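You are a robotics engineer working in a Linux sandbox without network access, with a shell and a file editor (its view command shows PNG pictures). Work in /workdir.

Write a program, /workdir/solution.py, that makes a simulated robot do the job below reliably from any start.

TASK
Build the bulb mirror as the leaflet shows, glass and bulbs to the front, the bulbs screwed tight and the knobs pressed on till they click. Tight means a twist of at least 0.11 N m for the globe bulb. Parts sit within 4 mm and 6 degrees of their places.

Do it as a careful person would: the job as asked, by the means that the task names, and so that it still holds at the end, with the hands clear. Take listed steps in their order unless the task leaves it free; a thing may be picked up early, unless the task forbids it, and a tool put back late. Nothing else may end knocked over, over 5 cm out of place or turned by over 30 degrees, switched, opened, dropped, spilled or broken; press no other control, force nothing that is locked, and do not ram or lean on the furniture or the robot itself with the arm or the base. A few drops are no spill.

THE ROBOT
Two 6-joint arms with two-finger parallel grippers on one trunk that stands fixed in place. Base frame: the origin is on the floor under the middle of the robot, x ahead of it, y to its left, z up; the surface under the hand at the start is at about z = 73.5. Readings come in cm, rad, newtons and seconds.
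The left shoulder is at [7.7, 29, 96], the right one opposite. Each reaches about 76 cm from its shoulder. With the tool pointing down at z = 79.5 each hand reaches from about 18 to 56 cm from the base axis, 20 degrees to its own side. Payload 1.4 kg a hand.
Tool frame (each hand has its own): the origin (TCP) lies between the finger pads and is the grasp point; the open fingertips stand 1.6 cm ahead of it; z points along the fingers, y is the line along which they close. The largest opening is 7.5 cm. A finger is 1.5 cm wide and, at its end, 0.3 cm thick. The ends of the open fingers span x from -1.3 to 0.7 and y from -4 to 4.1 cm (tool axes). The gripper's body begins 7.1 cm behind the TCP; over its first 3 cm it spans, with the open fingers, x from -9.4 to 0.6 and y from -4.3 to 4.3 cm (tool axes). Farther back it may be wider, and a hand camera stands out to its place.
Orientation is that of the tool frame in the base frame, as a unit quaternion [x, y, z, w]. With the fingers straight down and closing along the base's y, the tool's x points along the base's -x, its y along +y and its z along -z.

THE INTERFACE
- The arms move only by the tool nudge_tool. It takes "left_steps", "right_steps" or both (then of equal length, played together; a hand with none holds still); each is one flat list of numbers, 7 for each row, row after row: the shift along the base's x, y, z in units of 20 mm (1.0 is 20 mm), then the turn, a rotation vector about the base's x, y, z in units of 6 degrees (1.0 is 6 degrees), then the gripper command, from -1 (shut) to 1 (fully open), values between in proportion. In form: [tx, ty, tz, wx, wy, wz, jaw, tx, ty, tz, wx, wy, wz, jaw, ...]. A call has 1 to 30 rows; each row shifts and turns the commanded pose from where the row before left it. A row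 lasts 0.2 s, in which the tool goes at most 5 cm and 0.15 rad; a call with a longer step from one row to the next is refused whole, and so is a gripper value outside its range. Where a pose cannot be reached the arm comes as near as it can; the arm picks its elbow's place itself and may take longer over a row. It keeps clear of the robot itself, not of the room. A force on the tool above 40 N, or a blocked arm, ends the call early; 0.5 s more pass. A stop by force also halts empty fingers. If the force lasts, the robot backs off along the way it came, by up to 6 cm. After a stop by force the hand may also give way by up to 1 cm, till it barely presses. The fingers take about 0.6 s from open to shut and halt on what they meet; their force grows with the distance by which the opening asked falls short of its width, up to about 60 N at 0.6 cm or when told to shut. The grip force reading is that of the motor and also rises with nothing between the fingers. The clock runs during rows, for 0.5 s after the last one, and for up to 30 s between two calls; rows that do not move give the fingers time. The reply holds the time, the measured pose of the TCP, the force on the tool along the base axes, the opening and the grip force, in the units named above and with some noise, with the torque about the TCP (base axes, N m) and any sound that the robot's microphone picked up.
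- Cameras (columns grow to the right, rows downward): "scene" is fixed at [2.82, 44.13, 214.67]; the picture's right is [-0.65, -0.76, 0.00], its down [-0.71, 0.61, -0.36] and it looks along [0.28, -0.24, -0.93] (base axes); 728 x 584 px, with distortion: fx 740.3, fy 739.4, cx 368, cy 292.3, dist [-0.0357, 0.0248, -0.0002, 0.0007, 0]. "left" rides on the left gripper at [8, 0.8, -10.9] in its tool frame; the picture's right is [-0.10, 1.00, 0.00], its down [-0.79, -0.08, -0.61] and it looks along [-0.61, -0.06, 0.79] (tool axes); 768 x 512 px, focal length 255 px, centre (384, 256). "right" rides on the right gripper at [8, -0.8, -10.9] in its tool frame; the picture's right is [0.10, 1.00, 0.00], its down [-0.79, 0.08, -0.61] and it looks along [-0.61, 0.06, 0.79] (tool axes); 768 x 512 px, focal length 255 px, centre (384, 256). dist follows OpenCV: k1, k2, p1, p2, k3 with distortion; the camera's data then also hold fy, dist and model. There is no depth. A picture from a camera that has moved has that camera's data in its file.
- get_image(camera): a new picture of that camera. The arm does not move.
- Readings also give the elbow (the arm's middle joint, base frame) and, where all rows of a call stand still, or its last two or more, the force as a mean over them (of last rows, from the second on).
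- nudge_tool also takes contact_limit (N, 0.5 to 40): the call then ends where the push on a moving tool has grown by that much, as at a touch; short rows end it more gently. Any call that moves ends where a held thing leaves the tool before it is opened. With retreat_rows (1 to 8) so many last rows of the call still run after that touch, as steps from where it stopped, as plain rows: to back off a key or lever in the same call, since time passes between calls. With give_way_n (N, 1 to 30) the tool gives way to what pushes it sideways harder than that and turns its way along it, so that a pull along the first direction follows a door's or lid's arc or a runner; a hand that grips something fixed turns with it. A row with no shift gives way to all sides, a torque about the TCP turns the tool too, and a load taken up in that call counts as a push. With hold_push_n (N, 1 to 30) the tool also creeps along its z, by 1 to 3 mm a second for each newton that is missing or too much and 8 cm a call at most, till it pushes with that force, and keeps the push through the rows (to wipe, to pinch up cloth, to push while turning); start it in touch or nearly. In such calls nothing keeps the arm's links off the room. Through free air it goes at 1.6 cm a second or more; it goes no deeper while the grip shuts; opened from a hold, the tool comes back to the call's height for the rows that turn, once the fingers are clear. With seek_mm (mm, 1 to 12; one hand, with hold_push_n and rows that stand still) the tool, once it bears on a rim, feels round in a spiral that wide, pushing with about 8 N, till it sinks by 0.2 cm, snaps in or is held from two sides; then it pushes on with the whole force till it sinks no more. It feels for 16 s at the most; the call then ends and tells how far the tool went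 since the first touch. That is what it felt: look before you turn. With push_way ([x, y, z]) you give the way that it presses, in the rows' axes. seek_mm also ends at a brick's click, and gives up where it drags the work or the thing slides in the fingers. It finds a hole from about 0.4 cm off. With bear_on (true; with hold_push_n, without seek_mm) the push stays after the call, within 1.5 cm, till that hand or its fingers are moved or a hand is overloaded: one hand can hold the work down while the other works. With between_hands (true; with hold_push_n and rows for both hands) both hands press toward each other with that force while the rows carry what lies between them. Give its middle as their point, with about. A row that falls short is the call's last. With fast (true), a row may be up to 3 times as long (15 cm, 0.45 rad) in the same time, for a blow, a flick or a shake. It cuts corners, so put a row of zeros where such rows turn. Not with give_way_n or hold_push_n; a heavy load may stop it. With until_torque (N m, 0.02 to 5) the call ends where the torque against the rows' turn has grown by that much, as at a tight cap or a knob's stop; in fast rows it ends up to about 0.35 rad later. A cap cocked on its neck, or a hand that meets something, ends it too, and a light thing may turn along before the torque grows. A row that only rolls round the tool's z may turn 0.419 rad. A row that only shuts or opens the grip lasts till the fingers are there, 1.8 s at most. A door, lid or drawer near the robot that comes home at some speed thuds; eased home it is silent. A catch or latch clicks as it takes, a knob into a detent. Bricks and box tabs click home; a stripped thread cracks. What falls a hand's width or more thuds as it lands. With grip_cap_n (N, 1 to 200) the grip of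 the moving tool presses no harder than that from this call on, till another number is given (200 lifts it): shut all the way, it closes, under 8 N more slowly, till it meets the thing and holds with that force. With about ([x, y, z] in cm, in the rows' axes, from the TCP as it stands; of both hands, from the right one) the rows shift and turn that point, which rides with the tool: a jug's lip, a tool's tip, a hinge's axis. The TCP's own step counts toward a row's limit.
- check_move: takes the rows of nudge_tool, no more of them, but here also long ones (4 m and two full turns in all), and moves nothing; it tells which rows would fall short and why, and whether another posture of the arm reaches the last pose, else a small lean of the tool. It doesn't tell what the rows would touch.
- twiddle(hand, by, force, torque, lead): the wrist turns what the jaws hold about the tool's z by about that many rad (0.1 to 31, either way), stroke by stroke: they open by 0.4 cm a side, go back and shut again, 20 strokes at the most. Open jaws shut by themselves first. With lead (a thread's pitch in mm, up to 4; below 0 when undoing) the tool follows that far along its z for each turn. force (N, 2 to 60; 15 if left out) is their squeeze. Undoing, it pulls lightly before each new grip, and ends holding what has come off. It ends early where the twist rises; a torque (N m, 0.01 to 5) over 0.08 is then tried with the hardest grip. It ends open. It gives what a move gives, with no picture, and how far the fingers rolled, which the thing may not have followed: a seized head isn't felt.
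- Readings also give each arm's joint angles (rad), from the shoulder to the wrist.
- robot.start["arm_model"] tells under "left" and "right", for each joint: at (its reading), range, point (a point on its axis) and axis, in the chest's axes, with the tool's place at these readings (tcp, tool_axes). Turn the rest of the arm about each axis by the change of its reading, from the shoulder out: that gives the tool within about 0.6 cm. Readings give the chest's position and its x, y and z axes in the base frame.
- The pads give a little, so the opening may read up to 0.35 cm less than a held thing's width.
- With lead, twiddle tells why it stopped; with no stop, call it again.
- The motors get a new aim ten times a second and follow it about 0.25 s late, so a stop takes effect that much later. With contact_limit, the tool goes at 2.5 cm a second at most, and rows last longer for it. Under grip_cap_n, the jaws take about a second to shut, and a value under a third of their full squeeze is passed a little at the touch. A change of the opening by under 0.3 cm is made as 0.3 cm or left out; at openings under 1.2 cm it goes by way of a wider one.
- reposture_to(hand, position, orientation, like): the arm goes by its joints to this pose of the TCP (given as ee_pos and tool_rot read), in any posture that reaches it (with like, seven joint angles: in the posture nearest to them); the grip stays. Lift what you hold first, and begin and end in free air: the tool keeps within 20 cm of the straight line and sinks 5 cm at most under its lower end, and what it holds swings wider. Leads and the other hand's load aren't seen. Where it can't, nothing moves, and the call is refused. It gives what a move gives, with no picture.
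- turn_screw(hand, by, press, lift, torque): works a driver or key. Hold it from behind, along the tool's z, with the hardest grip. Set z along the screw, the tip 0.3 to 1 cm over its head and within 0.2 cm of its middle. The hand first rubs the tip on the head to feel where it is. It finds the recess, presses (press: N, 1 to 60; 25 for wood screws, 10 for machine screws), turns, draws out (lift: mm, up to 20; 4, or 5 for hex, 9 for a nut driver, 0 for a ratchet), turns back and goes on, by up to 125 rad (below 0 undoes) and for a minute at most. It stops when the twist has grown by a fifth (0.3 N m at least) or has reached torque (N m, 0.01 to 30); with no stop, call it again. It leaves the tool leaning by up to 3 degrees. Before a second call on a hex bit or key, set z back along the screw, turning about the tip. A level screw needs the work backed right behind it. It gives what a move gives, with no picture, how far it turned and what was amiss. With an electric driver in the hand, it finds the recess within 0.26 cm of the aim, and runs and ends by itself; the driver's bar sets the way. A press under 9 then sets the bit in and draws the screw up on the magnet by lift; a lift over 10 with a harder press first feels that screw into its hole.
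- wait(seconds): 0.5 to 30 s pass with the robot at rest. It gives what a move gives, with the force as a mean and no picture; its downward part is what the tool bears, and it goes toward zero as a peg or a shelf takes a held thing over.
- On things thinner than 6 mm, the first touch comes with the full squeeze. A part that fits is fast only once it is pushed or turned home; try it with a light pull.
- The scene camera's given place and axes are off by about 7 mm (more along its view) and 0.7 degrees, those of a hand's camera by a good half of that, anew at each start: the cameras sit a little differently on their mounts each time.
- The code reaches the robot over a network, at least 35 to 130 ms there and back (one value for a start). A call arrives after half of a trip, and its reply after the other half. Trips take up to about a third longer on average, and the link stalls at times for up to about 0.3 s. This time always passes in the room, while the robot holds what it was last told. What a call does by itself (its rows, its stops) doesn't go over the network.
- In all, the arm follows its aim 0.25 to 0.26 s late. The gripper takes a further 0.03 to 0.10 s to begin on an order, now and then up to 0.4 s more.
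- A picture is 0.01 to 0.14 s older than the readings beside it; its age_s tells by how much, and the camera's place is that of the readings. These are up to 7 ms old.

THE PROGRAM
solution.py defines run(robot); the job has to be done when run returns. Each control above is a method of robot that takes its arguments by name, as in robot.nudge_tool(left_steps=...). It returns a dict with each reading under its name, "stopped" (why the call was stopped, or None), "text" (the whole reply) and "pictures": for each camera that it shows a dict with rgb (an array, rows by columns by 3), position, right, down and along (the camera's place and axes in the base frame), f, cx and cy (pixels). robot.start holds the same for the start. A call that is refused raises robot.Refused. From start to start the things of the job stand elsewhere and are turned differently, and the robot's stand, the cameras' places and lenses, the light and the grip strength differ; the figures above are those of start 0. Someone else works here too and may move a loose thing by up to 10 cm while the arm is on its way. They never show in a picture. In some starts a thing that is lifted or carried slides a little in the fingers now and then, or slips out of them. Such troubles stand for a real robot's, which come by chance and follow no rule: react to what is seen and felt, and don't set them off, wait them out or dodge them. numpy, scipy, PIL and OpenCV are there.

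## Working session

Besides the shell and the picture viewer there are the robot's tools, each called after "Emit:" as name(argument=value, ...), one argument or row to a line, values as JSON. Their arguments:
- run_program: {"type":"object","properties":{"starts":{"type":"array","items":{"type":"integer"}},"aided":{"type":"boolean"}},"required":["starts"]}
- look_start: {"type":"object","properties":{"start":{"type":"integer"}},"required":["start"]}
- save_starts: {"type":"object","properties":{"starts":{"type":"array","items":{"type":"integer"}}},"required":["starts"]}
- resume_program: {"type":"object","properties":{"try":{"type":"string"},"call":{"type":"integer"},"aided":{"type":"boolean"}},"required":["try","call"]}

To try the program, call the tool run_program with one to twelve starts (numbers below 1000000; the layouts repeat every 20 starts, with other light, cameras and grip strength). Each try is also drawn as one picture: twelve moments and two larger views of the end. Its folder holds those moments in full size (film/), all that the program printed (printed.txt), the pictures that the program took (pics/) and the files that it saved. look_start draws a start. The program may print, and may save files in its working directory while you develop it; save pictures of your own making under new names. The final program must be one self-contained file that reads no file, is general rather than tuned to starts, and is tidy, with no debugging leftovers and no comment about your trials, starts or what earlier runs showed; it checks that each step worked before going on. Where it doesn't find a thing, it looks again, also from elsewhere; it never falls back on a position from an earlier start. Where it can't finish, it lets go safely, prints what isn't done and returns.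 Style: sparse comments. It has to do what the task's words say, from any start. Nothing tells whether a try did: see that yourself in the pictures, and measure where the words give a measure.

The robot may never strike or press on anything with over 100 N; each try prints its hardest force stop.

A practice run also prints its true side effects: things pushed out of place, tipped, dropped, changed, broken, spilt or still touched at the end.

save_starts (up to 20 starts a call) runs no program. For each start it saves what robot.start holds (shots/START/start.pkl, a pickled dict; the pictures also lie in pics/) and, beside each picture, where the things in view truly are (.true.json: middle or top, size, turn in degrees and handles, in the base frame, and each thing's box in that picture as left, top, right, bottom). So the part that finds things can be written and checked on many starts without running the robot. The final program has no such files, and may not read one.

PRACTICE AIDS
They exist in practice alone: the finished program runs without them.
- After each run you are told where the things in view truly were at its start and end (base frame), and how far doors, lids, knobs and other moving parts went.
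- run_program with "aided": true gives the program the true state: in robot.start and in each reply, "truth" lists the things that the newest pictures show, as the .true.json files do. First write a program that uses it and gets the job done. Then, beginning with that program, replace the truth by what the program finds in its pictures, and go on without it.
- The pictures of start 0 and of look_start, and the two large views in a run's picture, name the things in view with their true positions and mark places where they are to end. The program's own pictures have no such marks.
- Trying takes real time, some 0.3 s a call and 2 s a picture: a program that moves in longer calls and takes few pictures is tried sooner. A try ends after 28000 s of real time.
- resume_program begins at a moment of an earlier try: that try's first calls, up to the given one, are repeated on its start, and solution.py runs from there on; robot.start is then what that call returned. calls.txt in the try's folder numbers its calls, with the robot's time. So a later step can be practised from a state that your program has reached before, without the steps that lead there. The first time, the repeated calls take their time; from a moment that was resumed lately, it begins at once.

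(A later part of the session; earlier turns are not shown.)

Emit:
run_program(
  starts=[81,88,91,94,95,97,98,99,85,86,87,90],
)

```text
start 81: the program ran to its end; ended at 431 s after 222 calls; force stops 0; side effects: lamp post is still touched; picture: runs/029_start81/film.png
truly, at the start (base frame, cm): mirror base middle [34.9, 12.2, 75.5], turned 24.0 degrees; mirror post middle [40.0, 44.9, 76.0], turned -90.0 degrees; mirror post middle [37.0, 37.7, 76.0], turned -82.0 degrees; mirror top rail middle [39.4, 52.8, 76.0], turned 0.0 degrees; gold finial middle [23.2, 45.6, 75.5], turned 33.0 degrees; gold finial middle [41.3, 28.5, 75.1], turned 26.0 degrees; mirror pane middle [46.0, -20.0, 82.1], turned -92.0 degrees; globe bulb middle [29.3, -12.0, 77.3], turned -92.0 degrees; globe bulb middle [29.0, -19.4, 77.3], turned -92.0 degrees; globe bulb middle [28.8, -26.7, 77.3], turned -92.0 degrees; globe bulb middle [36.8, -12.2, 77.3], turned -92.0 degrees; globe bulb middle [36.5, -19.6, 77.3], turned -92.0 degrees; globe bulb middle [36.3, -27.0, 77.3], turned -92.0 degrees; control knob middle [22.7, -15.1, 74.8], turned -92.0 degrees; control knob middle [22.4, -23.1, 74.8], turned -92.0 degrees; bulb tray middle [34.5, -19.5, 74.8], turned -92.0 degrees
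truly, at the end (base frame, cm): mirror base middle [41.2, 8.1, 75.5], turned -51.0 degrees; mirror post middle [49.0, 0.9, 85.8], turned -51.0 degrees; mirror post middle [39.8, 2.1, 100.1], turned 177.0 degrees; mirror top rail middle [39.4, 52.8, 76.0], turned 0.0 degrees; gold finial middle [30.7, 26.0, 74.5], turned 55.0 degrees; mirror pane middle [46.0, -20.0, 82.1], turned -92.0 degrees; globe bulb middle [29.3, -12.0, 77.3], turned -92.0 degrees; globe bulb middle [29.0, -19.4, 77.3], turned -92.0 degrees; globe bulb middle [28.7, -26.8, 77.3], turned -92.0 degrees; globe bulb middle [36.8, -12.3, 77.3], turned -92.0 degrees; globe bulb middle [36.5, -19.7, 77.3], turned -92.0 degrees; globe bulb middle [36.2, -27.1, 77.3], turned -92.0 degrees; control knob middle [22.7, -15.1, 74.8], turned -92.0 degrees; control knob middle [22.4, -23.1, 74.8], turned -92.0 degrees; mirror leaflet middle [67.7, 1.6, 86.8], turned -106.0 degrees; bulb tray middle [34.5, -19.6, 74.8], turned -92.0 degrees
TROUBLE deliberate drop of post 115 [41.02 26.03 82.64]
TROUBLE 117 Lost('the post has slipped from the fingers') send < grip < follow < go < travel < line_up < fit < fill < <lambda>
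TROUBLE 211 Lost('the post is not where it was') clasp < seize < hand_over < fetch < fill < <lambda>
TROUBLE 215 Blocked('the left arm found no way') go < travel < put_down < put_back < fill < <lambda>
TROUBLE 216 Blocked('the left arm found no way') go < travel < put_down < put_back < fill < <lambda>
TROUBLE 217 Blocked('the left arm found no way') go < travel < put_down < put_back < fill < <lambda>
TROUBLE 218 Blocked('the left arm found no way') go < travel < put_down < put_back < fill < <lambda>
TROUBLE 219 Blocked('the left arm found no way') go < travel < put_down < put_back < fill < <lambda>
TROUBLE 220 Blocked('the left arm found no way') go < travel < put_down < put_back < <lambda>
TROUBLE 221 Blocked('the left arm found no way') go < travel < put_down < put_back < <lambda>
Not done: a post is not fitted; a pane is not fitted; a rail is not fitted; a finial is not fitted; a finial is not fitted; a knob is not fitted; a knob is not fitted; a 
TIME 553 37

start 88: the program ran to its end; ended at 372 s after 198 calls; force stops 0; side effects: none; picture: runs/029_start88/film.png
truly, at the start (base frame, cm): mirror base middle [50.3, 1.2, 75.5], turned -93.0 degrees; mirror post middle [51.7, 32.6, 76.0], turned -84.0 degrees; mirror post middle [55.6, 25.1, 76.2], turned -98.0 degrees; mirror top rail middle [50.2, 40.4, 76.0], turned 6.0 degrees; gold finial middle [36.4, 19.9, 75.5], turned 169.0 degrees; gold finial middle [40.7, 20.2, 75.5], turned -179.0 degrees; mirror pane middle [61.8, -29.5, 82.1], turned -90.0 degrees; globe bulb middle [44.8, -22.1, 77.3], turned -90.0 degrees; globe bulb middle [44.8, -29.5, 77.3], turned -90.0 degrees; globe bulb middle [44.8, -36.9, 77.3], turned -90.0 degrees; globe bulb middle [52.3, -22.1,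 77.3], turned -90.0 degrees; globe bulb middle [52.3, -29.5, 77.3], turned -90.0 degrees; globe bulb middle [52.3, -36.9, 77.3], turned -90.0 degrees; control knob middle [38.3, -25.5, 74.8], turned -90.0 degrees; control knob middle [38.3, -33.5, 74.8], turned -90.0 degrees; frame parts tray middle [48.8, 32.6, 74.3], turned -84.0 degrees
truly, at the end (base frame, cm): mirror base middle [41.7, -2.6, 75.5], turned -117.0 degrees; mirror post middle [47.8, 6.0, 85.9], turned -116.0 degrees; mirror post middle [38.3, -12.7, 85.8], turned -117.0 degrees; mirror top rail middle [49.6, 40.6, 76.0], turned 7.0 degrees; gold finial middle [36.2, 19.9, 75.5], turned 170.0 degrees; gold finial middle [40.1, 20.3, 75.5], turned -178.0 degrees; mirror pane middle [61.6, -30.1, 82.1], turned -87.0 degrees; globe bulb middle [44.2, -23.6, 77.3], turned -87.0 degrees; globe bulb middle [44.6, -31.0, 77.3], turned -87.0 degrees; globe bulb middle [45.0, -38.4, 77.3], turned -87.0 degrees; globe bulb middle [51.7, -23.2, 77.3], turned -87.0 degrees; globe bulb middle [52.1, -30.6, 77.3], turned -87.0 degrees; globe bulb middle [52.5, -38.0, 77.3], turned -87.0 degrees; control knob middle [38.0, -26.9, 74.8], turned -87.0 degrees; control knob middle [38.3, -34.9, 74.8], turned -87.0 degrees; frame parts tray middle [48.4, 32.7, 74.3], turned -83.0 degrees
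TROUBLE deliberate drop of post 70 [41.76 23.93 80.56]
TROUBLE 72 Lost('the post has slipped from the fingers') send < grip < follow < go < travel < line_up < fit < fill < <lambda>
TROUBLE 178 NoPlan('there is no place for the mirror from which a pane can be fitted') choose_stand < relocate < fill < <lambda>
TROUBLE 179 NoPlan('there is no place for the mirror from which a pane can be fitted') choose_stand < relocate < fill < <lambda>
TROUBLE 180 NoPlan('there is no place for the mirror from which a pane can be fitted') choose_stand < relocate < fill < <lambda>
TROUBLE 180 NoPlan('there is no place for the mirror from which a pane can be fitted') choose_stand < relocate < fill < <lambda>
TROUBLE 180 NoPlan('there is no place for the mirror from which a pane can be fitted') choose_stand < relocate < fill < <lambda>
TROUBLE 180 NoPlan('there is no place for the mirror from which a pane can be fitted') choose_stand < relocate < fill < <lambda>
TROUBLE 180 NoPlan('there is no place for the mirror from which a pane can be fitted') choose_stand < relocate < fill < <lambda>
Not done: a pane is not fitted; a rail is not fitted; a finial is not fitted; a finial is not fitted; a knob is not fitted; a knob is not fitted; a bulb is not fitted; a 
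TIME 531 46

start 91: the program ran to its end; ended at 1804 s after 934 calls; force stops 0; side effects: none; picture: runs/029_start91/film.png
truly, at the start (base frame, cm): mirror base middle [35.2, 8.4, 75.5], turned 136.0 degrees; mirror post middle [38.5, 39.5, 76.0], turned -88.0 degrees; mirror post middle [38.7, 31.8, 76.0], turned -88.0 degrees; mirror top rail middle [37.6, 47.4, 76.0], turned 2.0 degrees; gold finial middle [22.5, 43.3, 75.5], turned -88.0 degrees; gold finial middle [22.8, 31.8, 75.5], turned -71.0 degrees; mirror pane middle [46.3, -23.3, 82.1], turned -91.0 degrees; globe bulb middle [29.4, -15.8, 77.3], turned -91.0 degrees; globe bulb middle [29.4, -23.2, 77.3], turned -91.0 degrees; globe bulb middle [29.3, -30.6, 77.3], turned -91.0 degrees; globe bulb middle [36.9, -15.9, 77.3], turned -91.0 degrees; globe bulb middle [36.9, -23.3, 77.3], turned -91.0 degrees; globe bulb middle [36.8, -30.7, 77.3], turned -91.0 degrees; control knob middle [22.9, -19.1, 74.8], turned -91.0 degrees; control knob middle [22.8, -27.1, 74.8], turned -91.0 degrees; bulb tray middle [34.9, -23.2, 74.8], turned -91.0 degrees
truly, at the end (base frame, cm): mirror base middle [47.8, 7.4, 75.5], turned -87.0 degrees; mirror post middle [48.8, 18.0, 85.8], turned -87.0 degrees; mirror post middle [50.0, -3.0, 85.8], turned -87.0 degrees; mirror top rail middle [49.4, 7.5, 94.3], turned -87.0 degrees; gold finial middle [49.5, 18.0, 97.7], turned 128.0 degrees; gold finial middle [50.7, -3.0, 97.7], turned -117.0 degrees; mirror pane middle [50.4, 7.5, 84.4], turned -87.0 degrees; globe bulb middle [44.7, 17.7, 88.7], turned 93.0 degrees; globe bulb middle [46.0, -3.2, 81.1], turned 93.0 degrees; globe bulb middle [44.7, 17.7, 81.1], turned -87.0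 degrees; globe bulb middle [45.6, 3.2, 94.3], turned 93.0 degrees; globe bulb middle [45.1, 11.2, 94.3], turned 93.0 degrees; globe bulb middle [46.0, -3.2, 88.7], turned 93.0 degrees; control knob middle [44.6, 11.1, 77.5], turned 32.0 degrees; control knob middle [45.1, 3.3, 77.5], turned 2.0 degrees; frame parts tray middle [35.6, 39.7, 74.3], turned -88.0 degrees
TROUBLE 232 Lost('the rail has slipped from the fingers') send < follow < follow < trace < line < pick < fetch < fill < <lambda>
The mirror is built.
TIME 2837 126

start 94: the program ran to its end; ended at 400 s after 206 calls; force stops 0; side effects: none; picture: runs/029_start94/film.png
truly, at the start (base frame, cm): mirror base middle [36.0, -4.3, 75.5], turned -87.0 degrees; mirror post middle [39.7, 28.5, 76.0], turned -91.0 degrees; mirror post middle [39.5, 20.8, 76.0], turned -91.0 degrees; mirror top rail middle [39.2, 36.4, 76.0], turned -1.0 degrees; gold finial middle [23.9, 33.1, 75.5], turned -91.0 degrees; gold finial middle [23.4, 28.7, 75.5], turned 94.0 degrees; mirror pane middle [46.8, -34.9, 82.1], turned -92.0 degrees; globe bulb middle [30.1, -27.0, 77.3], turned -92.0 degrees; globe bulb middle [29.8, -34.4, 77.3], turned -92.0 degrees; globe bulb middle [29.6, -41.8, 77.3], turned -92.0 degrees; globe bulb middle [37.6, -27.3, 77.3], turned -92.0 degrees; globe bulb middle [37.3, -34.7, 77.3], turned -92.0 degrees; globe bulb middle [37.1, -42.0, 77.3], turned -92.0 degrees; control knob middle [23.5, -30.2, 74.8], turned -92.0 degrees; control knob middle [23.2, -38.2, 74.8], turned -92.0 degrees; bulb tray middle [35.3, -34.6, 74.8], turned -92.0 degrees
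truly, at the end (base frame, cm): mirror base middle [36.0, -7.9, 75.5], turned -154.0 degrees; mirror post middle [27.3, -14.0, 85.8], turned -154.0 degrees; mirror post middle [46.1, -4.6, 85.8], turned -154.0 degrees; mirror top rail middle [39.2, 36.4, 76.0], turned -1.0 degrees; gold finial middle [23.9, 33.1, 75.5], turned -91.0 degrees; gold finial middle [23.4, 28.7, 75.5], turned 94.0 degrees; mirror pane middle [47.4, -35.3, 82.1], turned -92.0 degrees; globe bulb middle [30.1, -27.0, 77.3], turned -92.0 degrees; globe bulb middle [29.9, -34.4, 77.3], turned -92.0 degrees; globe bulb middle [29.6, -41.8, 77.3], turned -92.0 degrees; globe bulb middle [37.6, -27.3, 77.3], turned -92.0 degrees; globe bulb middle [37.4, -34.7, 77.3], turned -92.0 degrees; globe bulb middle [37.1, -42.1, 77.3], turned -92.0 degrees; control knob middle [23.5, -30.2, 74.8], turned -92.0 degrees; control knob middle [23.2, -38.2, 74.8], turned -92.0 degrees; bulb tray middle [35.4, -34.6, 74.8], turned -92.0 degrees
TROUBLE 187 NoPlan('the pane cannot be fitted as it is held') orient < fit < fill < <lambda>
TROUBLE 198 Lost('the pane is not where it was') close_in < seize < pick < fetch < fill < <lambda>
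TROUBLE 203 NoPlan('there is no place for the mirror from which a pane can be fitted') choose_stand < relocate < fill < <lambda>
TROUBLE 204 NoPlan('there is no place for the mirror from which a pane can be fitted') choose_stand < relocate < fill < <lambda>
TROUBLE 204 NoPlan('there is no place for the mirror from which a pane can be fitted') choose_stand < relocate < fill < <lambda>
TROUBLE 204 NoPlan('there is no place for the mirror from which a pane can be fitted') choose_stand < relocate < fill < <lambda>
TROUBLE 204 NoPlan('there is no place for the mirror from which a pane can be fitted') choose_stand < relocate < fill < <lambda>
Not done: a pane is not fitted; a rail is not fitted; a finial is not fitted; a finial is not fitted; a knob is not fitted; a knob is not fitted; a bulb is not fitted; a 
TIME 651 54

start 95: the program ran to its end; ended at 1810 s after 953 calls; force stops 0; side effects: none; picture: runs/029_start95/film.png
truly, at the start (base frame, cm): mirror base middle [45.0, 3.6, 75.5], turned 52.0 degrees; mirror post middle [47.6, 35.5, 76.0], turned -87.0 degrees; mirror post middle [48.0, 27.8, 76.0], turned -87.0 degrees; mirror top rail middle [46.6, 43.4, 76.0], turned 3.0 degrees; gold finial middle [31.6, 39.0, 75.5], turned -87.0 degrees; gold finial middle [32.0, 31.0, 75.5], turned -87.0 degrees; mirror pane middle [56.8, -29.5, 82.1], turned -90.0 degrees; globe bulb middle [39.8, -22.1, 77.3], turned -90.0 degrees; globe bulb middle [39.8, -29.5, 77.3], turned -90.0 degrees; globe bulb middle [39.8, -36.9, 77.3], turned -90.0 degrees; globe bulb middle [47.3, -22.1, 77.3], turned -90.0 degrees; globe bulb middle [47.3, -29.5, 77.3], turned -90.0 degrees; globe bulb middle [47.3, -36.9, 77.3], turned -90.0 degrees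; control knob middle [31.5, -27.3, 74.8], turned 175.0 degrees; control knob middle [33.3, -33.5, 74.8], turned -90.0 degrees; frame parts tray middle [44.8, 35.7, 74.3], turned -87.0 degrees
truly, at the end (base frame, cm): mirror base middle [50.4, -1.0, 75.5], turned -103.0 degrees; mirror post middle [54.3, 8.9, 85.8], turned -103.0 degrees; mirror post middle [49.5, -11.6, 85.8], turned -103.0 degrees; mirror top rail middle [51.9, -1.4, 94.3], turned -103.0 degrees; gold finial middle [54.9, 8.7, 97.7], turned -103.0 degrees; gold finial middle [50.1, -11.7, 97.7], turned -74.0 degrees; mirror pane middle [52.9, -1.6, 84.4], turned -103.0 degrees; globe bulb middle [50.3, 9.8, 88.7], turned 77.0 degrees; globe bulb middle [45.5, -10.7, 81.1], turned 77.0 degrees; globe bulb middle [50.3, 9.8, 81.1], turned -103.0 degrees; globe bulb middle [47.0, -4.3, 94.3], turned 77.0 degrees; globe bulb middle [48.8, 3.5, 94.3], turned 77.0 degrees; globe bulb middle [45.5, -10.7, 88.7], turned 77.0 degrees; control knob middle [46.5, -4.1, 77.5], turned -169.0 degrees; control knob middle [48.3, 3.5, 77.5], turned -59.0 degrees; frame parts tray middle [44.8, 35.7, 74.3], turned -87.0 degrees
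The mirror is built.
TIME 2784 119

start 97: the program ran to its end; ended at 2058 s after 1116 calls; force stops 0; side effects: none; picture: runs/029_start97/film.png
truly, at the start (base frame, cm): mirror base middle [36.2, -0.7, 75.5], turned -22.0 degrees; mirror post middle [36.9, 36.8, 76.0], turned -94.0 degrees; mirror post middle [34.1, 28.1, 76.0], turned -90.0 degrees; mirror top rail middle [36.7, 44.7, 76.0], turned -4.0 degrees; gold finial middle [23.8, 18.8, 75.1], turned 152.0 degrees; gold finial middle [31.3, 18.6, 75.1], turned -6.0 degrees; mirror pane middle [46.8, -29.5, 82.1], turned -90.0 degrees; globe bulb middle [29.8, -22.1, 77.3], turned -90.0 degrees; globe bulb middle [29.8, -29.5, 77.3], turned -90.0 degrees; globe bulb middle [29.8, -36.9, 77.3], turned -90.0 degrees; globe bulb middle [37.3, -22.1, 77.3], turned -90.0 degrees; globe bulb middle [37.3, -29.5, 77.3], turned -90.0 degrees; globe bulb middle [37.3, -36.9, 77.3], turned -90.0 degrees; control knob middle [23.3, -25.5, 74.8], turned -90.0 degrees; control knob middle [23.3, -33.5, 74.8], turned -90.0 degrees; bulb tray middle [35.3, -29.5, 74.8], turned -90.0 degrees
truly, at the end (base frame, cm): mirror base middle [48.4, -0.1, 75.5], turned -89.0 degrees; mirror post middle [50.2, -10.6, 85.8], turned -89.0 degrees; mirror post middle [49.8, 10.5, 85.8], turned -89.0 degrees; mirror top rail middle [50.0, 0.0, 94.3], turned -89.0 degrees; gold finial middle [50.5, 10.5, 97.7], turned -119.0 degrees; gold finial middle [50.9, -10.5, 97.7], turned -59.0 degrees; mirror pane middle [51.0, -0.1, 84.4], turned -89.0 degrees; globe bulb middle [45.8, 10.4, 88.7], turned 91.0 degrees; globe bulb middle [46.2, -10.6, 81.1], turned 91.0 degrees; globe bulb middle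 [45.8, 10.4, 81.1], turned 91.0 degrees; globe bulb middle [45.9, 3.9, 94.3], turned 91.0 degrees; globe bulb middle [46.1, -10.6, 88.7], turned 91.0 degrees; globe bulb middle [27.3, -14.1, 75.1], turned -63.0 degrees; control knob middle [45.4, 3.7, 77.5], turned 46.0 degrees; control knob middle [45.5, -4.1, 77.5], turned 121.0 degrees; frame parts tray middle [34.0, 37.3, 74.3], turned -94.0 degrees
TROUBLE 864 Lost('the bulb is not where it was') clasp < screw_in < insert < fit < fill < <lambda>
TROUBLE 894 Failed('the bulb cannot be found') recover
TROUBLE 1082 Missing('a bulb is missing') fill < <lambda>
TROUBLE 1110 Missing('a bulb is missing') fill < <lambda>
Not done: a bulb is not fitted.
TIME 2962 179

start 98: the program ran to its end; ended at 2199 s after 1183 calls; force stops 0; side effects: lamp bulb on the floor; picture: runs/029_start98/film.png
truly, at the start (base frame, cm): mirror base middle [55.7, 17.6, 75.5], turned -104.0 degrees; mirror post middle [54.6, 51.5, 76.0], turned -86.0 degrees; mirror post middle [55.1, 43.9, 76.0], turned -86.0 degrees; mirror top rail middle [53.4, 59.4, 76.0], turned 4.0 degrees; gold finial middle [38.4, 51.6, 75.5], turned 141.0 degrees; gold finial middle [43.1, 33.2, 75.1], turned -89.0 degrees; mirror pane middle [61.3, -12.8, 82.1], turned -86.0 degrees; globe bulb middle [43.9, -6.5, 77.3], turned -86.0 degrees; globe bulb middle [44.4, -13.9, 77.3], turned -86.0 degrees; globe bulb middle [44.8, -21.3, 77.3], turned -86.0 degrees; globe bulb middle [51.4, -6.0, 77.3], turned -86.0 degrees; globe bulb middle [51.8, -13.4, 77.3], turned -86.0 degrees; globe bulb middle [52.3, -20.8, 77.3], turned -86.0 degrees; control knob middle [37.6, -10.3, 74.8], turned -86.0 degrees; control knob middle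 [38.1, -18.3, 74.8], turned -86.0 degrees; frame parts tray middle [51.7, 51.6, 74.3], turned -86.0 degrees
truly, at the end (base frame, cm): mirror base middle [48.7, 16.8, 75.5], turned -58.0 degrees; mirror post middle [55.6, 8.7, 85.8], turned -58.0 degrees; mirror post middle [44.5, 26.4, 85.8], turned -58.0 degrees; mirror top rail middle [50.1, 17.6, 94.3], turned -58.0 degrees; gold finial middle [56.2, 9.0, 97.7], turned 122.0 degrees; gold finial middle [45.0, 26.8, 97.7], turned 119.0 degrees; mirror pane middle [51.0, 18.1, 84.4], turned -58.0 degrees; globe bulb middle [52.2, 6.5, 81.1], turned 122.0 degrees; globe bulb middle [41.0, 24.3, 81.1], turned -58.0 degrees; globe bulb middle [-28.6, 30.8, 1.6], turned 127.0 degrees; globe bulb middle [44.5, 18.8, 94.3], turned -58.0 degrees; globe bulb middle [52.2, 6.5, 88.7], turned 122.0 degrees; globe bulb middle [41.0, 24.3, 88.7], turned 122.0 degrees; control knob middle [48.2, 11.9, 77.5], turned 52.0 degrees; control knob middle [44.1, 18.5, 77.5], turned 7.0 degrees; frame parts tray middle [51.9, 52.0, 74.3], turned -85.0 degrees
TROUBLE deliberate drop of rail 306 [48.98 55.85 81.3 ]
TROUBLE 308 Lost('the rail has slipped from the fingers') send < grip < follow < go < travel < line_up < fit < fill < <lambda>
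TROUBLE 664 Lost('the bulb is not where it was') clasp < screw_in < insert < fit < fill < <lambda>
TROUBLE 699 Failed('the bulb cannot be found') recover
TROUBLE 1147 Missing('a bulb is missing') fill < <lambda>
TROUBLE 1177 Missing('a bulb is missing') fill < <lambda>
Not done: a bulb is not fitted.
TIME 3351 176

start 99: the program ran to its end; ended at 1811 s after 923 calls; force stops 0; side effects: none; picture: runs/029_start99/film.png
truly, at the start (base frame, cm): mirror base middle [35.3, 12.0, 75.5], turned -18.0 degrees; mirror post middle [38.6, 42.0, 76.0], turned -92.0 degrees; mirror post middle [38.3, 34.3, 76.0], turned -92.0 degrees; mirror top rail middle [38.3, 49.9, 76.0], turned -2.0 degrees; gold finial middle [22.9, 46.9, 75.5], turned -92.0 degrees; gold finial middle [22.2, 32.0, 75.5], turned 137.0 degrees; mirror pane middle [46.8, -19.5, 82.1], turned -90.0 degrees; globe bulb middle [29.8, -12.1, 77.3], turned -90.0 degrees; globe bulb middle [29.8, -19.5, 77.3], turned -90.0 degrees; globe bulb middle [29.8, -26.9, 77.3], turned -90.0 degrees; globe bulb middle [37.3, -12.1, 77.3], turned -90.0 degrees; globe bulb middle [37.3, -19.5, 77.3], turned -90.0 degrees; globe bulb middle [37.3, -26.9, 77.3], turned -90.0 degrees; control knob middle [21.9, -16.4, 74.8], turned -61.0 degrees; control knob middle [23.3, -23.5, 74.8], turned -90.0 degrees; bulb tray middle [35.3, -19.5, 74.8], turned -90.0 degrees
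truly, at the end (base frame, cm): mirror base middle [48.2, 10.3, 75.5], turned -91.0 degrees; mirror post middle [49.1, -0.1, 85.9], turned -91.0 degrees; mirror post middle [49.5, 20.9, 85.9], turned -91.0 degrees; mirror top rail middle [49.0, 10.4, 94.3], turned -91.0 degrees; gold finial middle [49.3, -0.1, 97.8], turned -91.0 degrees; gold finial middle [49.7, 20.8, 97.8], turned 179.0 degrees; mirror pane middle [50.4, 10.4, 84.5], turned -91.0 degrees; globe bulb middle [45.6, 20.9, 81.0], turned -90.0 degrees; globe bulb middle [45.3, 20.9, 88.6], turned 91.0 degrees; globe bulb middle [45.2, -0.1, 81.0], turned 91.0 degrees; globe bulb middle [44.9, 6.5, 94.2], turned 89.0 degrees; globe bulb middle [45.0, 14.5, 94.2], turned 90.0 degrees; globe bulb middle [44.9, -0.1, 88.6], turned 90.0 degrees; control knob middle [45.1, 6.5, 77.5], turned 73.0 degrees; control knob middle [45.3, 14.3, 77.5], turned -17.0 degrees; frame parts tray middle [35.8, 42.4, 74.3], turned -92.0 degrees
TROUBLE 95 Lost('the post is not where it was') close_in < seize < pick < fetch < fill < <lambda>
TROUBLE 915 Lost('the pane is not where it was') inspect
TROUBLE 920 NoPlan('there is no place for the mirror from which a pane can be fitted') choose_stand < relocate < fill < <lambda>
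TROUBLE 921 NoPlan('there is no place for the mirror from which a pane can be fitted') choose_stand < relocate < fill < <lambda>
TROUBLE 921 NoPlan('there is no place for the mirror from which a pane can be fitted') choose_stand < relocate < fill < <lambda>
TROUBLE 921 NoPlan('there is no place for the mirror from which a pane can be fitted') choose_stand < relocate < fill < <lambda>
TROUBLE 921 NoPlan('there is no place for the mirror from which a pane can be fitted') choose_stand < relocate < fill < <lambda>
TROUBLE 921 NoPlan('there is no place for the mirror from which a pane can be fitted') choose_stand < relocate < fill < <lambda>
TROUBLE 921 NoPlan('there is no place for the mirror from which a pane can be fitted') choose_stand < relocate < fill < <lambda>
Not done: a pane is not fitted.
TIME 2849 127

start 85: the program ran to its end; ended at 1994 s after 1036 calls; force stops 1, the hardest at 40 N; side effects: none; picture: runs/029_start85/film.png
truly, at the start (base frame, cm): mirror base middle [37.8, -1.6, 75.5], turned -94.0 degrees; mirror post middle [39.0, 27.7, 76.0], turned -90.0 degrees; mirror post middle [39.0, 20.0, 76.0], turned -90.0 degrees; mirror top rail middle [38.4, 35.6, 76.0], turned 0.0 degrees; gold finial middle [22.4, 33.5, 75.5], turned -46.0 degrees; gold finial middle [24.6, 17.8, 75.5], turned 25.0 degrees; mirror pane middle [47.6, -34.0, 82.1], turned -91.0 degrees; globe bulb middle [30.7, -26.2, 77.3], turned -91.0 degrees; globe bulb middle [30.6, -33.6, 77.3], turned -91.0 degrees; globe bulb middle [30.4, -41.0, 77.3], turned -91.0 degrees; globe bulb middle [38.2, -26.4, 77.3], turned -91.0 degrees; globe bulb middle [38.1, -33.8, 77.3], turned -91.0 degrees; globe bulb middle [37.9, -41.2, 77.3], turned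 -91.0 degrees; control knob middle [24.1, -29.5, 74.8], turned -91.0 degrees; control knob middle [24.1, -36.6, 74.8], turned -131.0 degrees; frame parts tray middle [36.2, 28.0, 74.3], turned -90.0 degrees
truly, at the end (base frame, cm): mirror base middle [45.5, -5.6, 75.5], turned -102.0 degrees; mirror post middle [49.3, 4.3, 85.8], turned -102.0 degrees; mirror post middle [44.8, -16.2, 85.8], turned -102.0 degrees; mirror top rail middle [47.0, -5.9, 94.3], turned 77.0 degrees; gold finial middle [49.9, 4.2, 97.7], turned 168.0 degrees; gold finial middle [45.4, -16.3, 97.7], turned -14.0 degrees; mirror pane middle [48.0, -6.2, 84.4], turned -102.0 degrees; globe bulb middle [45.3, 5.1, 88.7], turned 78.0 degrees; globe bulb middle [40.8, -15.3, 81.1], turned 78.0 degrees; globe bulb middle [45.3, 5.1, 81.1], turned 78.0 degrees; globe bulb middle [42.2, -9.0, 94.3], turned 78.0 degrees; globe bulb middle [44.0, -1.2, 94.3], turned 78.0 degrees; globe bulb middle [40.8, -15.3, 88.7], turned 78.0 degrees; control knob middle [43.4, -1.2, 77.5], turned 30.0 degrees; control knob middle [41.7, -8.8, 77.5], turned -56.0 degrees; bulb tray middle [36.1, -33.8, 74.8], turned -91.0 degrees
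TROUBLE deliberate drop of post 72 [29.85 27.24 91.04]
TROUBLE 74 Lost('the post has slipped from the fingers') send < grip < follow < go < travel < line_up < fit < fill < <lambda>
TROUBLE 270 Lost('the rail is not where it was') close_in < seize < pick < fetch < fill < <lambda>
The mirror is built.
TIME 3163 180

start 86: the program ran to its end; ended at 366 s after 179 calls; force stops 0; side effects: none; picture: runs/029_start86/film.png
truly, at the start (base frame, cm): mirror base middle [52.6, -3.0, 75.5], turned -169.0 degrees; mirror post middle [52.3, 29.5, 76.0], turned -95.0 degrees; mirror post middle [51.6, 21.8, 76.0], turned -95.0 degrees; mirror top rail middle [52.3, 37.4, 76.0], turned -5.0 degrees; gold finial middle [37.3, 29.6, 75.5], turned 129.0 degrees; gold finial middle [38.4, 13.1, 75.1], turned 157.0 degrees; mirror pane middle [61.8, -34.5, 82.1], turned -90.0 degrees; globe bulb middle [44.8, -27.1, 77.3], turned -90.0 degrees; globe bulb middle [44.8, -34.5, 77.3], turned -90.0 degrees; globe bulb middle [44.8, -41.9, 77.3], turned -90.0 degrees; globe bulb middle [52.3, -27.1, 77.3], turned -90.0 degrees; globe bulb middle [52.3, -34.5, 77.3], turned -90.0 degrees; globe bulb middle [52.3, -41.9, 77.3], turned -90.0 degrees; control knob middle [38.4, -32.2, 74.8], turned 82.0 degrees; control knob middle [38.3, -38.5, 74.8], turned -90.0 degrees; bulb tray middle [50.3, -34.5, 74.8], turned -90.0 degrees
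truly, at the end (base frame, cm): mirror base middle [59.2, -1.2, 75.5], turned -106.0 degrees; mirror post middle [68.4, 14.0, 77.3], turned -87.0 degrees; mirror post middle [57.8, -11.7, 85.8], turned -106.0 degrees; mirror top rail middle [53.0, 36.0, 76.0], turned -7.0 degrees; gold finial middle [37.7, 28.6, 75.5], turned 127.0 degrees; gold finial middle [38.4, 13.1, 75.1], turned 157.0 degrees; mirror pane middle [61.8, -34.5, 82.1], turned -90.0 degrees; globe bulb middle [44.8, -27.1, 77.3], turned -90.0 degrees; globe bulb middle [44.8, -34.5, 77.3], turned -90.0 degrees; globe bulb middle [44.8, -41.9, 77.3], turned -90.0 degrees; globe bulb middle [52.3, -27.1, 77.3], turned -90.0 degrees; globe bulb middle [52.3, -34.5, 77.3], turned -90.0 degrees; globe bulb middle [52.3, -41.9, 77.3], turned -90.0 degrees; control knob middle [38.4, -32.2, 74.8], turned 82.0 degrees; control knob middle [38.3, -38.5, 74.8], turned -90.0 degrees; bulb tray middle [50.3, -34.5, 74.8], turned -90.0 degrees
TROUBLE deliberate drop of post 87 [53.62 16.28 80.96]
TROUBLE 89 Lost('the post has slipped from the fingers') send < grip < follow < go < travel < line_up < fit < fill < <lambda>
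TROUBLE 114 Failed('the post cannot be found') recover
TROUBLE 177 Missing('a post is missing') fill < <lambda>
Not done: a post is not fitted; a pane is not fitted; a rail is not fitted; a finial is not fitted; a finial is not fitted; a knob is not fitted; a knob is not fitted; a 
TIME 488 65

start 87: the program ran to its end; ended at 2304 s after 1167 calls; force stops 0; side effects: none; picture: runs/029_start87/film.png
truly, at the start (base frame, cm): mirror base middle [51.5, 9.5, 75.5], turned 176.0 degrees; mirror post middle [53.8, 45.6, 76.0], turned -88.0 degrees; mirror post middle [54.1, 37.9, 76.0], turned -88.0 degrees; mirror top rail middle [52.9, 53.5, 76.0], turned 2.0 degrees; gold finial middle [37.8, 49.4, 75.5], turned -88.0 degrees; gold finial middle [53.7, 29.1, 75.1], turned -156.0 degrees; mirror pane middle [62.1, -18.4, 82.1], turned -92.0 degrees; globe bulb middle [45.4, -10.5, 77.3], turned -92.0 degrees; globe bulb middle [45.1, -17.9, 77.3], turned -92.0 degrees; globe bulb middle [44.9, -25.3, 77.3], turned -92.0 degrees; globe bulb middle [52.9, -10.7, 77.3], turned -92.0 degrees; globe bulb middle [52.6, -18.1, 77.3], turned -92.0 degrees; globe bulb middle [52.4, -25.5, 77.3], turned -92.0 degrees; control knob middle [38.8, -13.7, 74.8], turned -92.0 degrees; control knob middle [38.5, -21.7, 74.8], turned -92.0 degrees; frame parts tray middle [51.0, 45.8, 74.3], turned -88.0 degrees
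truly, at the end (base frame, cm): mirror base middle [56.3, 11.0, 75.5], turned -88.0 degrees; mirror post middle [57.4, 21.6, 85.8], turned -87.0 degrees; mirror post middle [58.4, 0.6, 85.8], turned -88.0 degrees; mirror top rail middle [57.9, 11.1, 94.3], turned -87.0 degrees; gold finial middle [58.1, 21.6, 97.7], turned -118.0 degrees; gold finial middle [59.1, 0.6, 97.7], turned 122.0 degrees; mirror pane middle [58.9, 11.2, 84.4], turned -87.0 degrees; globe bulb middle [53.4, 21.4, 88.7], turned -87.0 degrees; globe bulb middle [53.4, 21.4, 81.1], turned 93.0 degrees; globe bulb middle [54.3, 0.5, 81.1], turned 92.0 degrees; globe bulb middle [54.1, 6.9, 94.3], turned 93.0 degrees; globe bulb middle [53.7, 14.9, 94.3], turned 93.0 degrees; globe bulb middle [54.3, 0.5, 88.7], turned 92.0 degrees; control knob middle [53.2, 14.8, 77.5], turned 31.0 degrees; control knob middle [53.5, 7.0, 77.5], turned -30.0 degrees; frame parts tray middle [51.3, 45.9, 74.3], turned -88.0 degrees
TROUBLE 308 Lost('the base is not where it was') reach_in < close_in < shove < slide_base < relocate < fill < <lambda>
TROUBLE 518 Lost('the knob is not where it was') close_in < seize < pick < fetch < fill < <lambda>
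TROUBLE 598 Failed('the bulb has been moved') close_in < seize < pick < fetch < fill < <lambda>
TROUBLE 615 NoPlan('the bulb cannot be fitted as it is held') orient < fit < fill < <lambda>
The mirror is built.
TIME 3570 222

start 90: the program ran to its end; ended at 1771 s after 922 calls; force stops 0; side effects: none; picture: runs/029_start90/film.png
truly, at the start (base frame, cm): mirror base middle [36.3, -2.8, 75.5], turned 156.0 degrees; mirror post middle [37.4, 31.8, 76.0], turned -90.0 degrees; mirror post middle [41.5, 25.7, 76.2], turned -95.0 degrees; mirror top rail middle [36.7, 39.7, 76.0], turned 0.0 degrees; gold finial middle [22.9, 23.0, 75.5], turned 100.0 degrees; gold finial middle [21.5, 37.5, 75.5], turned 6.0 degrees; mirror pane middle [46.3, -29.0, 82.1], turned -90.0 degrees; globe bulb middle [29.4, -21.5, 77.3], turned -90.0 degrees; globe bulb middle [29.3, -28.9, 77.3], turned -90.0 degrees; globe bulb middle [29.3, -36.3, 77.3], turned -90.0 degrees; globe bulb middle [36.9, -21.6, 77.3], turned -90.0 degrees; globe bulb middle [36.8, -29.0, 77.3], turned -90.0 degrees; globe bulb middle [36.8, -36.4, 77.3], turned -90.0 degrees; control knob middle [21.7, -26.2, 74.8], turned 105.0 degrees; control knob middle [22.8, -32.9, 74.8], turned -90.0 degrees; frame parts tray middle [34.5, 32.1, 74.3], turned -90.0 degrees
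truly, at the end (base frame, cm): mirror base middle [47.4, 0.9, 75.5], turned -90.0 degrees; mirror post middle [49.0, 11.4, 85.8], turned -90.0 degrees; mirror post middle [48.9, -9.5, 85.8], turned -91.0 degrees; mirror top rail middle [49.0, 0.9, 94.3], turned -90.0 degrees; gold finial middle [49.5, -9.6, 97.7], turned 64.0 degrees; gold finial middle [49.7, 11.4, 97.7], turned -123.0 degrees; mirror pane middle [50.0, 0.9, 84.4], turned -91.0 degrees; globe bulb middle [45.0, 11.5, 88.7], turned 90.0 degrees; globe bulb middle [44.8, -9.5, 81.1], turned 89.0 degrees; globe bulb middle [45.0, 11.5, 81.1], turned 90.0 degrees; globe bulb middle [44.9, -3.0, 94.3], turned 90.0 degrees; globe bulb middle [45.0, 5.0, 94.3], turned 90.0 degrees; globe bulb middle [44.8, -9.5, 88.7], turned 89.0 degrees; control knob middle [44.4, 4.9, 77.5], turned -106.0 degrees; control knob middle [44.3, -2.9, 77.5], turned -46.0 degrees; frame parts tray middle [34.5, 32.1, 74.3], turned -90.0 degrees
TROUBLE 174 Lost('the pane is not where it was') leave < fit < fill < <lambda>
The mirror is built.
TIME 2725 138
```

```bash
cd /workdir; for r in 97 98; do grep -n -B32 -A3 "Lost('the bulb is not" runs/029_start$r/log.txt | cut -c1-190 | grep -v "^--" | tail -30; echo; done
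```

```text
583-  look 832 r bu0.54/1/1 bu0.89/2/1 bu0.82/1/2
584-checkpoint fetched 832 t 1506.3
585-  look 835 l ra0.51/2/2 fi0.67/1/1 bu0.57/0/8 fi0.61/0/1 ba0.57/1/1 kn0.86/0/1 bu0.58/3/1 bu0.49/3/1 po0.34/1/1 pa0.62/0/1
586-cap 0.47 0.3 [  9.45  -0.79 -56.51]
587-  look 837 l ra0.50/1/0 ba0.57/0/0 bu0.48/1/0 fi0.64/1/0 po0.28/1/1 kn0.85/1/0 fi0.60/0/0 bu0.59/2/0 bu0.50/1/4 pa0.60/0/1
588-cap 0.38 0.5 [  9.28   1.68 -56.51]
589-  look 839 l ra0.51/1/0 bu0.51/1/0 ba0.55/0/0 fi0.69/0/0 po0.30/1/1 kn0.86/0/0 fi0.60/0/0 bu0.65/1/0 bu0.58/2/2 pa0.60/0/1
590-cap 0.54 0.5 [  9.69   0.71 -56.47]
591-  look 841 r ra0.76/3/1 bu0.81/0/3 bu0.72/3/1 kn0.84/2/1 po0.71/2/1 ba0.73/2/1 kn0.85/1/0 bu0.60/0/0 po0.71/1/0 fr0.34/0/0 pa0.96/0/1
592-  look 844 l ra0.53/1/2 fi0.46/1/1 fi0.58/2/1 bu0.39/1/2 ba0.90/2/1 po0.36/1/1 pa0.31/0/1
593-seen 844 d [ 0.36 -0.3   2.51] [-2.  -3.6 -3. ] sd [0.3 0.9 2.6] F [ 0.6 -0.9  0.1] gap 3.83
594-  look 846 r ra0.79/2/1 po0.72/1/1 ba0.70/1/1 kn0.85/0/0 bu0.73/1/0 kn0.89/1/0 fr0.18/0/0 bu0.69/3/3 pa0.95/0/1
595-  look 847 l ra0.50/1/0 ba0.85/1/0 po0.32/1/1 fi0.54/1/0 fi0.46/0/1 bu0.35/1/2 pa0.29/0/1
596-near 848 d [0.02 0.   1.57] [-0.4 -0.2  0.4] sd [0.7 1.  0.7] F [ 0.1 -0.1  0. ] gap 3.83
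597-checkpoint lined up 848 t 1540.2
598-press 849 d [-0.14  0.17  1.34] [ 0.2  0.  -0.2] sd [0.7 1.1 0.7] F [0.67 1.59 1.33] gap 3.83 1.3
599-press 850 d [-0.    0.01  0.91] [ 0.2 -0.2 -0.1] sd [0.7 1.1 0.7] F [1.08 1.09 0.83] gap 3.83 0.8
600-press 851 d [ 0.13 -0.25  0.64] [-0.  -0.1  0.6] sd [0.7 1.1 0.7] F [1.25 3.23 7.26] gap 3.83 7.3
601-first 852 d [ 0.09 -0.5   0.56] [ -0.8  -0.4 -71.8] sd [1.2 1.1 0.8] F [-1.18 -2.9  -0.45] gap 3.83 72.4
602-  look 854 r bu0.86/1/3 po0.89/1/2 po0.81/1/3 bu0.81/2/2 bu0.73/1/1 ra0.75/2/1 pa0.92/0/1
603-  look 855 l ra0.52/1/1 ba0.90/2/1 po0.40/1/1 fi0.60/1/1 po0.74/1/1 fi0.39/1/1 bu0.39/1/3 pa0.33/1/1
604-started 855 d [ 0.02 -0.56  0.79] [  0.   -0.3 -72.4] sd [2.1 2.  0.8] F [-0.67 -2.28 -0.88] gap 3.83
605-plumb 0.36
606-  look 858 r po0.88/1/1 po0.79/1/3 bu0.80/1/1 bu0.67/0/1 ra0.82/1/1 bu0.34/1/7 pa0.95/0/1
607-  look 859 l ra0.52/0/1 ba0.91/1/1 po0.36/1/1 fi0.67/1/1 fi0.51/1/1 bu0.23/2/7 pa0.26/0/1
608-released 859 d [0.01 0.01 0.51] [-0.   0.  -0.1] sd [0.8 0.8 2.2] F [-0.31 -0.21  0.49] gap 5.02 0.2
609:TROUBLE 864 Lost('the bulb is not where it was') clasp < screw_in < insert < fit < fill < <lambda>
610-  look 867 r po0.85/2/2 bu0.72/2/1 ba0.78/2/1 po0.92/2/0 bu0.25/5/5 pa0.49/0/0
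611-  look 869 r ra0.68/2/1 fi0.72/1/1 bu0.37/2/1 bu0.64/0/0 po0.60/1/0 kn0.96/0/0 ba0.81/1/0 fi0.80/0/0 bu0.91/1/0 bu0.80/0/0 po0.79/1/0 fr0.62/1/0 bu0.27/1/4 pa0.38/0/0 bu0.98/0/12
612-  look 871 l ra0.51/1/1 fi0.67/0/1 bu0.58/1/1 ba0.75/2/0 bu0.47/0/0 kn0.86/1/0 po0.34/1/0 kn0.86/0/1 bu0.55/1/1 po0.50/1/0 bu0.35/1/0 bu0.88/2/1 bu0.23/5/5 pa0.15/0/1

503-checkpoint fetched 631 t 1074.8
504-  look 635 l bu0.65/1/1 bu0.72/1/0 bu0.76/0/8 bu0.75/1/0 bu0.77/0/0 bu0.81/0/4 bu0.72/0/5
505-cap 0.48 0.3 [ 19.23  -1.36 -53.95]
506-  look 637 l bu0.61/0/0 bu0.71/0/0 bu0.77/0/0 bu0.76/0/0 bu0.68/1/5 bu0.81/0/0 bu0.67/0/0
507-cap 0.72 0.2 [ 18.23  -1.59 -54.3 ]
508-  look 639 l bu0.62/1/0 bu0.74/1/0 bu0.67/1/0 bu0.68/0/0 bu0.68/1/3 bu0.72/1/0 bu0.64/1/0
509-cap 0.47 0.4 [ 18.57  -1.33 -54.19]
510-  look 642 r bu0.59/0/3 ra0.65/1/2 kn0.83/1/1 ba0.62/2/1 kn0.84/1/1 po0.69/1/0 po0.43/1/1 pa0.70/1/1
511-  look 645 l po0.59/1/2 ra0.64/1/1 ba0.58/1/1 fr0.40/1/1 kn0.83/0/0 kn0.69/1/0 po0.63/1/0 bu0.72/1/3 bu0.67/0/0 bu0.49/1/0 bu0.72/1/0
512-seen 645 d [-0.27 -0.04  2.56] [ 0.6 -0.2  1.1] sd [0.7 0.2 0.3] F [1.53 1.2  1.32] gap 3.83
513-  look 647 r ra0.65/0/1 ba0.49/1/1 po0.63/1/0 kn0.69/1/0 bu0.65/0/3 kn0.91/1/1 po0.45/1/0 pa0.76/1/1
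514-  look 648 l ba0.52/1/0 po0.60/0/0 po0.61/0/0 ra0.64/1/0 fr0.29/1/1 kn0.81/1/0 bu0.65/0/0 kn0.93/0/0 bu0.68/2/1 bu0.61/1/0
515-near 649 d [0.09 0.07 1.68] [ 0.1 -0.   0. ] sd [0.5 0.4 0.2] F [1.58 1.3  0.88] gap 3.83
516-checkpoint lined up 649 t 1120.9
517-press 650 d [-0.1   0.05  1.26] [ 0.3 -0.1 -0.3] sd [0.6 0.5 0.3] F [1.61 0.6  2.32] gap 3.83 1.4
518-press 651 d [ 0.02 -0.04  0.9 ] [-0.3 -0.2 -0. ] sd [0.7 0.6 0.3] F [0.04 1.   0.5 ] gap 3.83 -0.4
519-press 652 d [ 0.01 -0.08  0.65] [-0.3 -0.1 -0.1] sd [0.7 0.6 0.4] F [0.72 2.7  4.48] gap 3.83 3.6
520-first 653 d [-0.16 -0.09  0.5 ] [  -0.7   -0.3 -105.1] sd [1.  1.4 0.6] F [0.8  1.2  1.92] gap 3.83 104.9
521-  look 655 r bu0.76/2/3 ba0.62/2/3 po0.47/3/1 fr0.76/0/1 ra0.56/1/1
522-  look 656 l fr0.23/1/1 bu0.58/0/0 ba0.56/1/1 ra0.62/2/1 po0.64/0/0 kn0.78/2/0 po0.63/2/1 bu0.66/2/3
523-started 656 d [-0.12 -0.07  0.81] [  -2.4   -1.  -108.8] sd [1.8 0.5 0.3] F [ 0.18 -2.1  -1.78] gap 3.83
524-  look 658 r fr0.76/0/0 ba0.64/1/2 po0.50/2/1 ra0.55/1/1 bu0.32/2/7
525-  look 659 l fr0.21/1/1 ba0.50/2/1 bu0.58/0/0 po0.55/2/1 ra0.63/0/1 po0.65/0/0 kn0.81/2/1 kn0.93/0/0 bu0.39/4/8
526-released 659 d [-0.04  0.    0.51] [-0.  -0.1  0. ] sd [0.8 0.8 2.1] F [ 0.08 -0.1   1.36] gap 5.05 0.4
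527-   !660  heard: thud
528-   !661  heard: thud
529:TROUBLE 664 Lost('the bulb is not where it was') clasp < screw_in < insert < fit < fill < <lambda>
530-  look 669 l ra0.55/3/2 po0.58/1/1 fr0.95/1/1 ba0.73/1/1 po0.83/1/0 bu0.07/0/6 pa0.81/1/1
531-  look 671 l fi0.64/2/5 po0.76/1/1 ba0.76/1/0 fr0.68/1/0 bu0.25/3/5 ra0.65/2/1
532-  look 673 r ra0.63/1/2 bu0.57/0/1 kn0.80/1/0 ba0.64/1/0 kn0.80/1/0 po0.67/1/0 bu0.63/1/1 fr0.70/0/0 bu0.32/2/6 pa0.69/1/1
```

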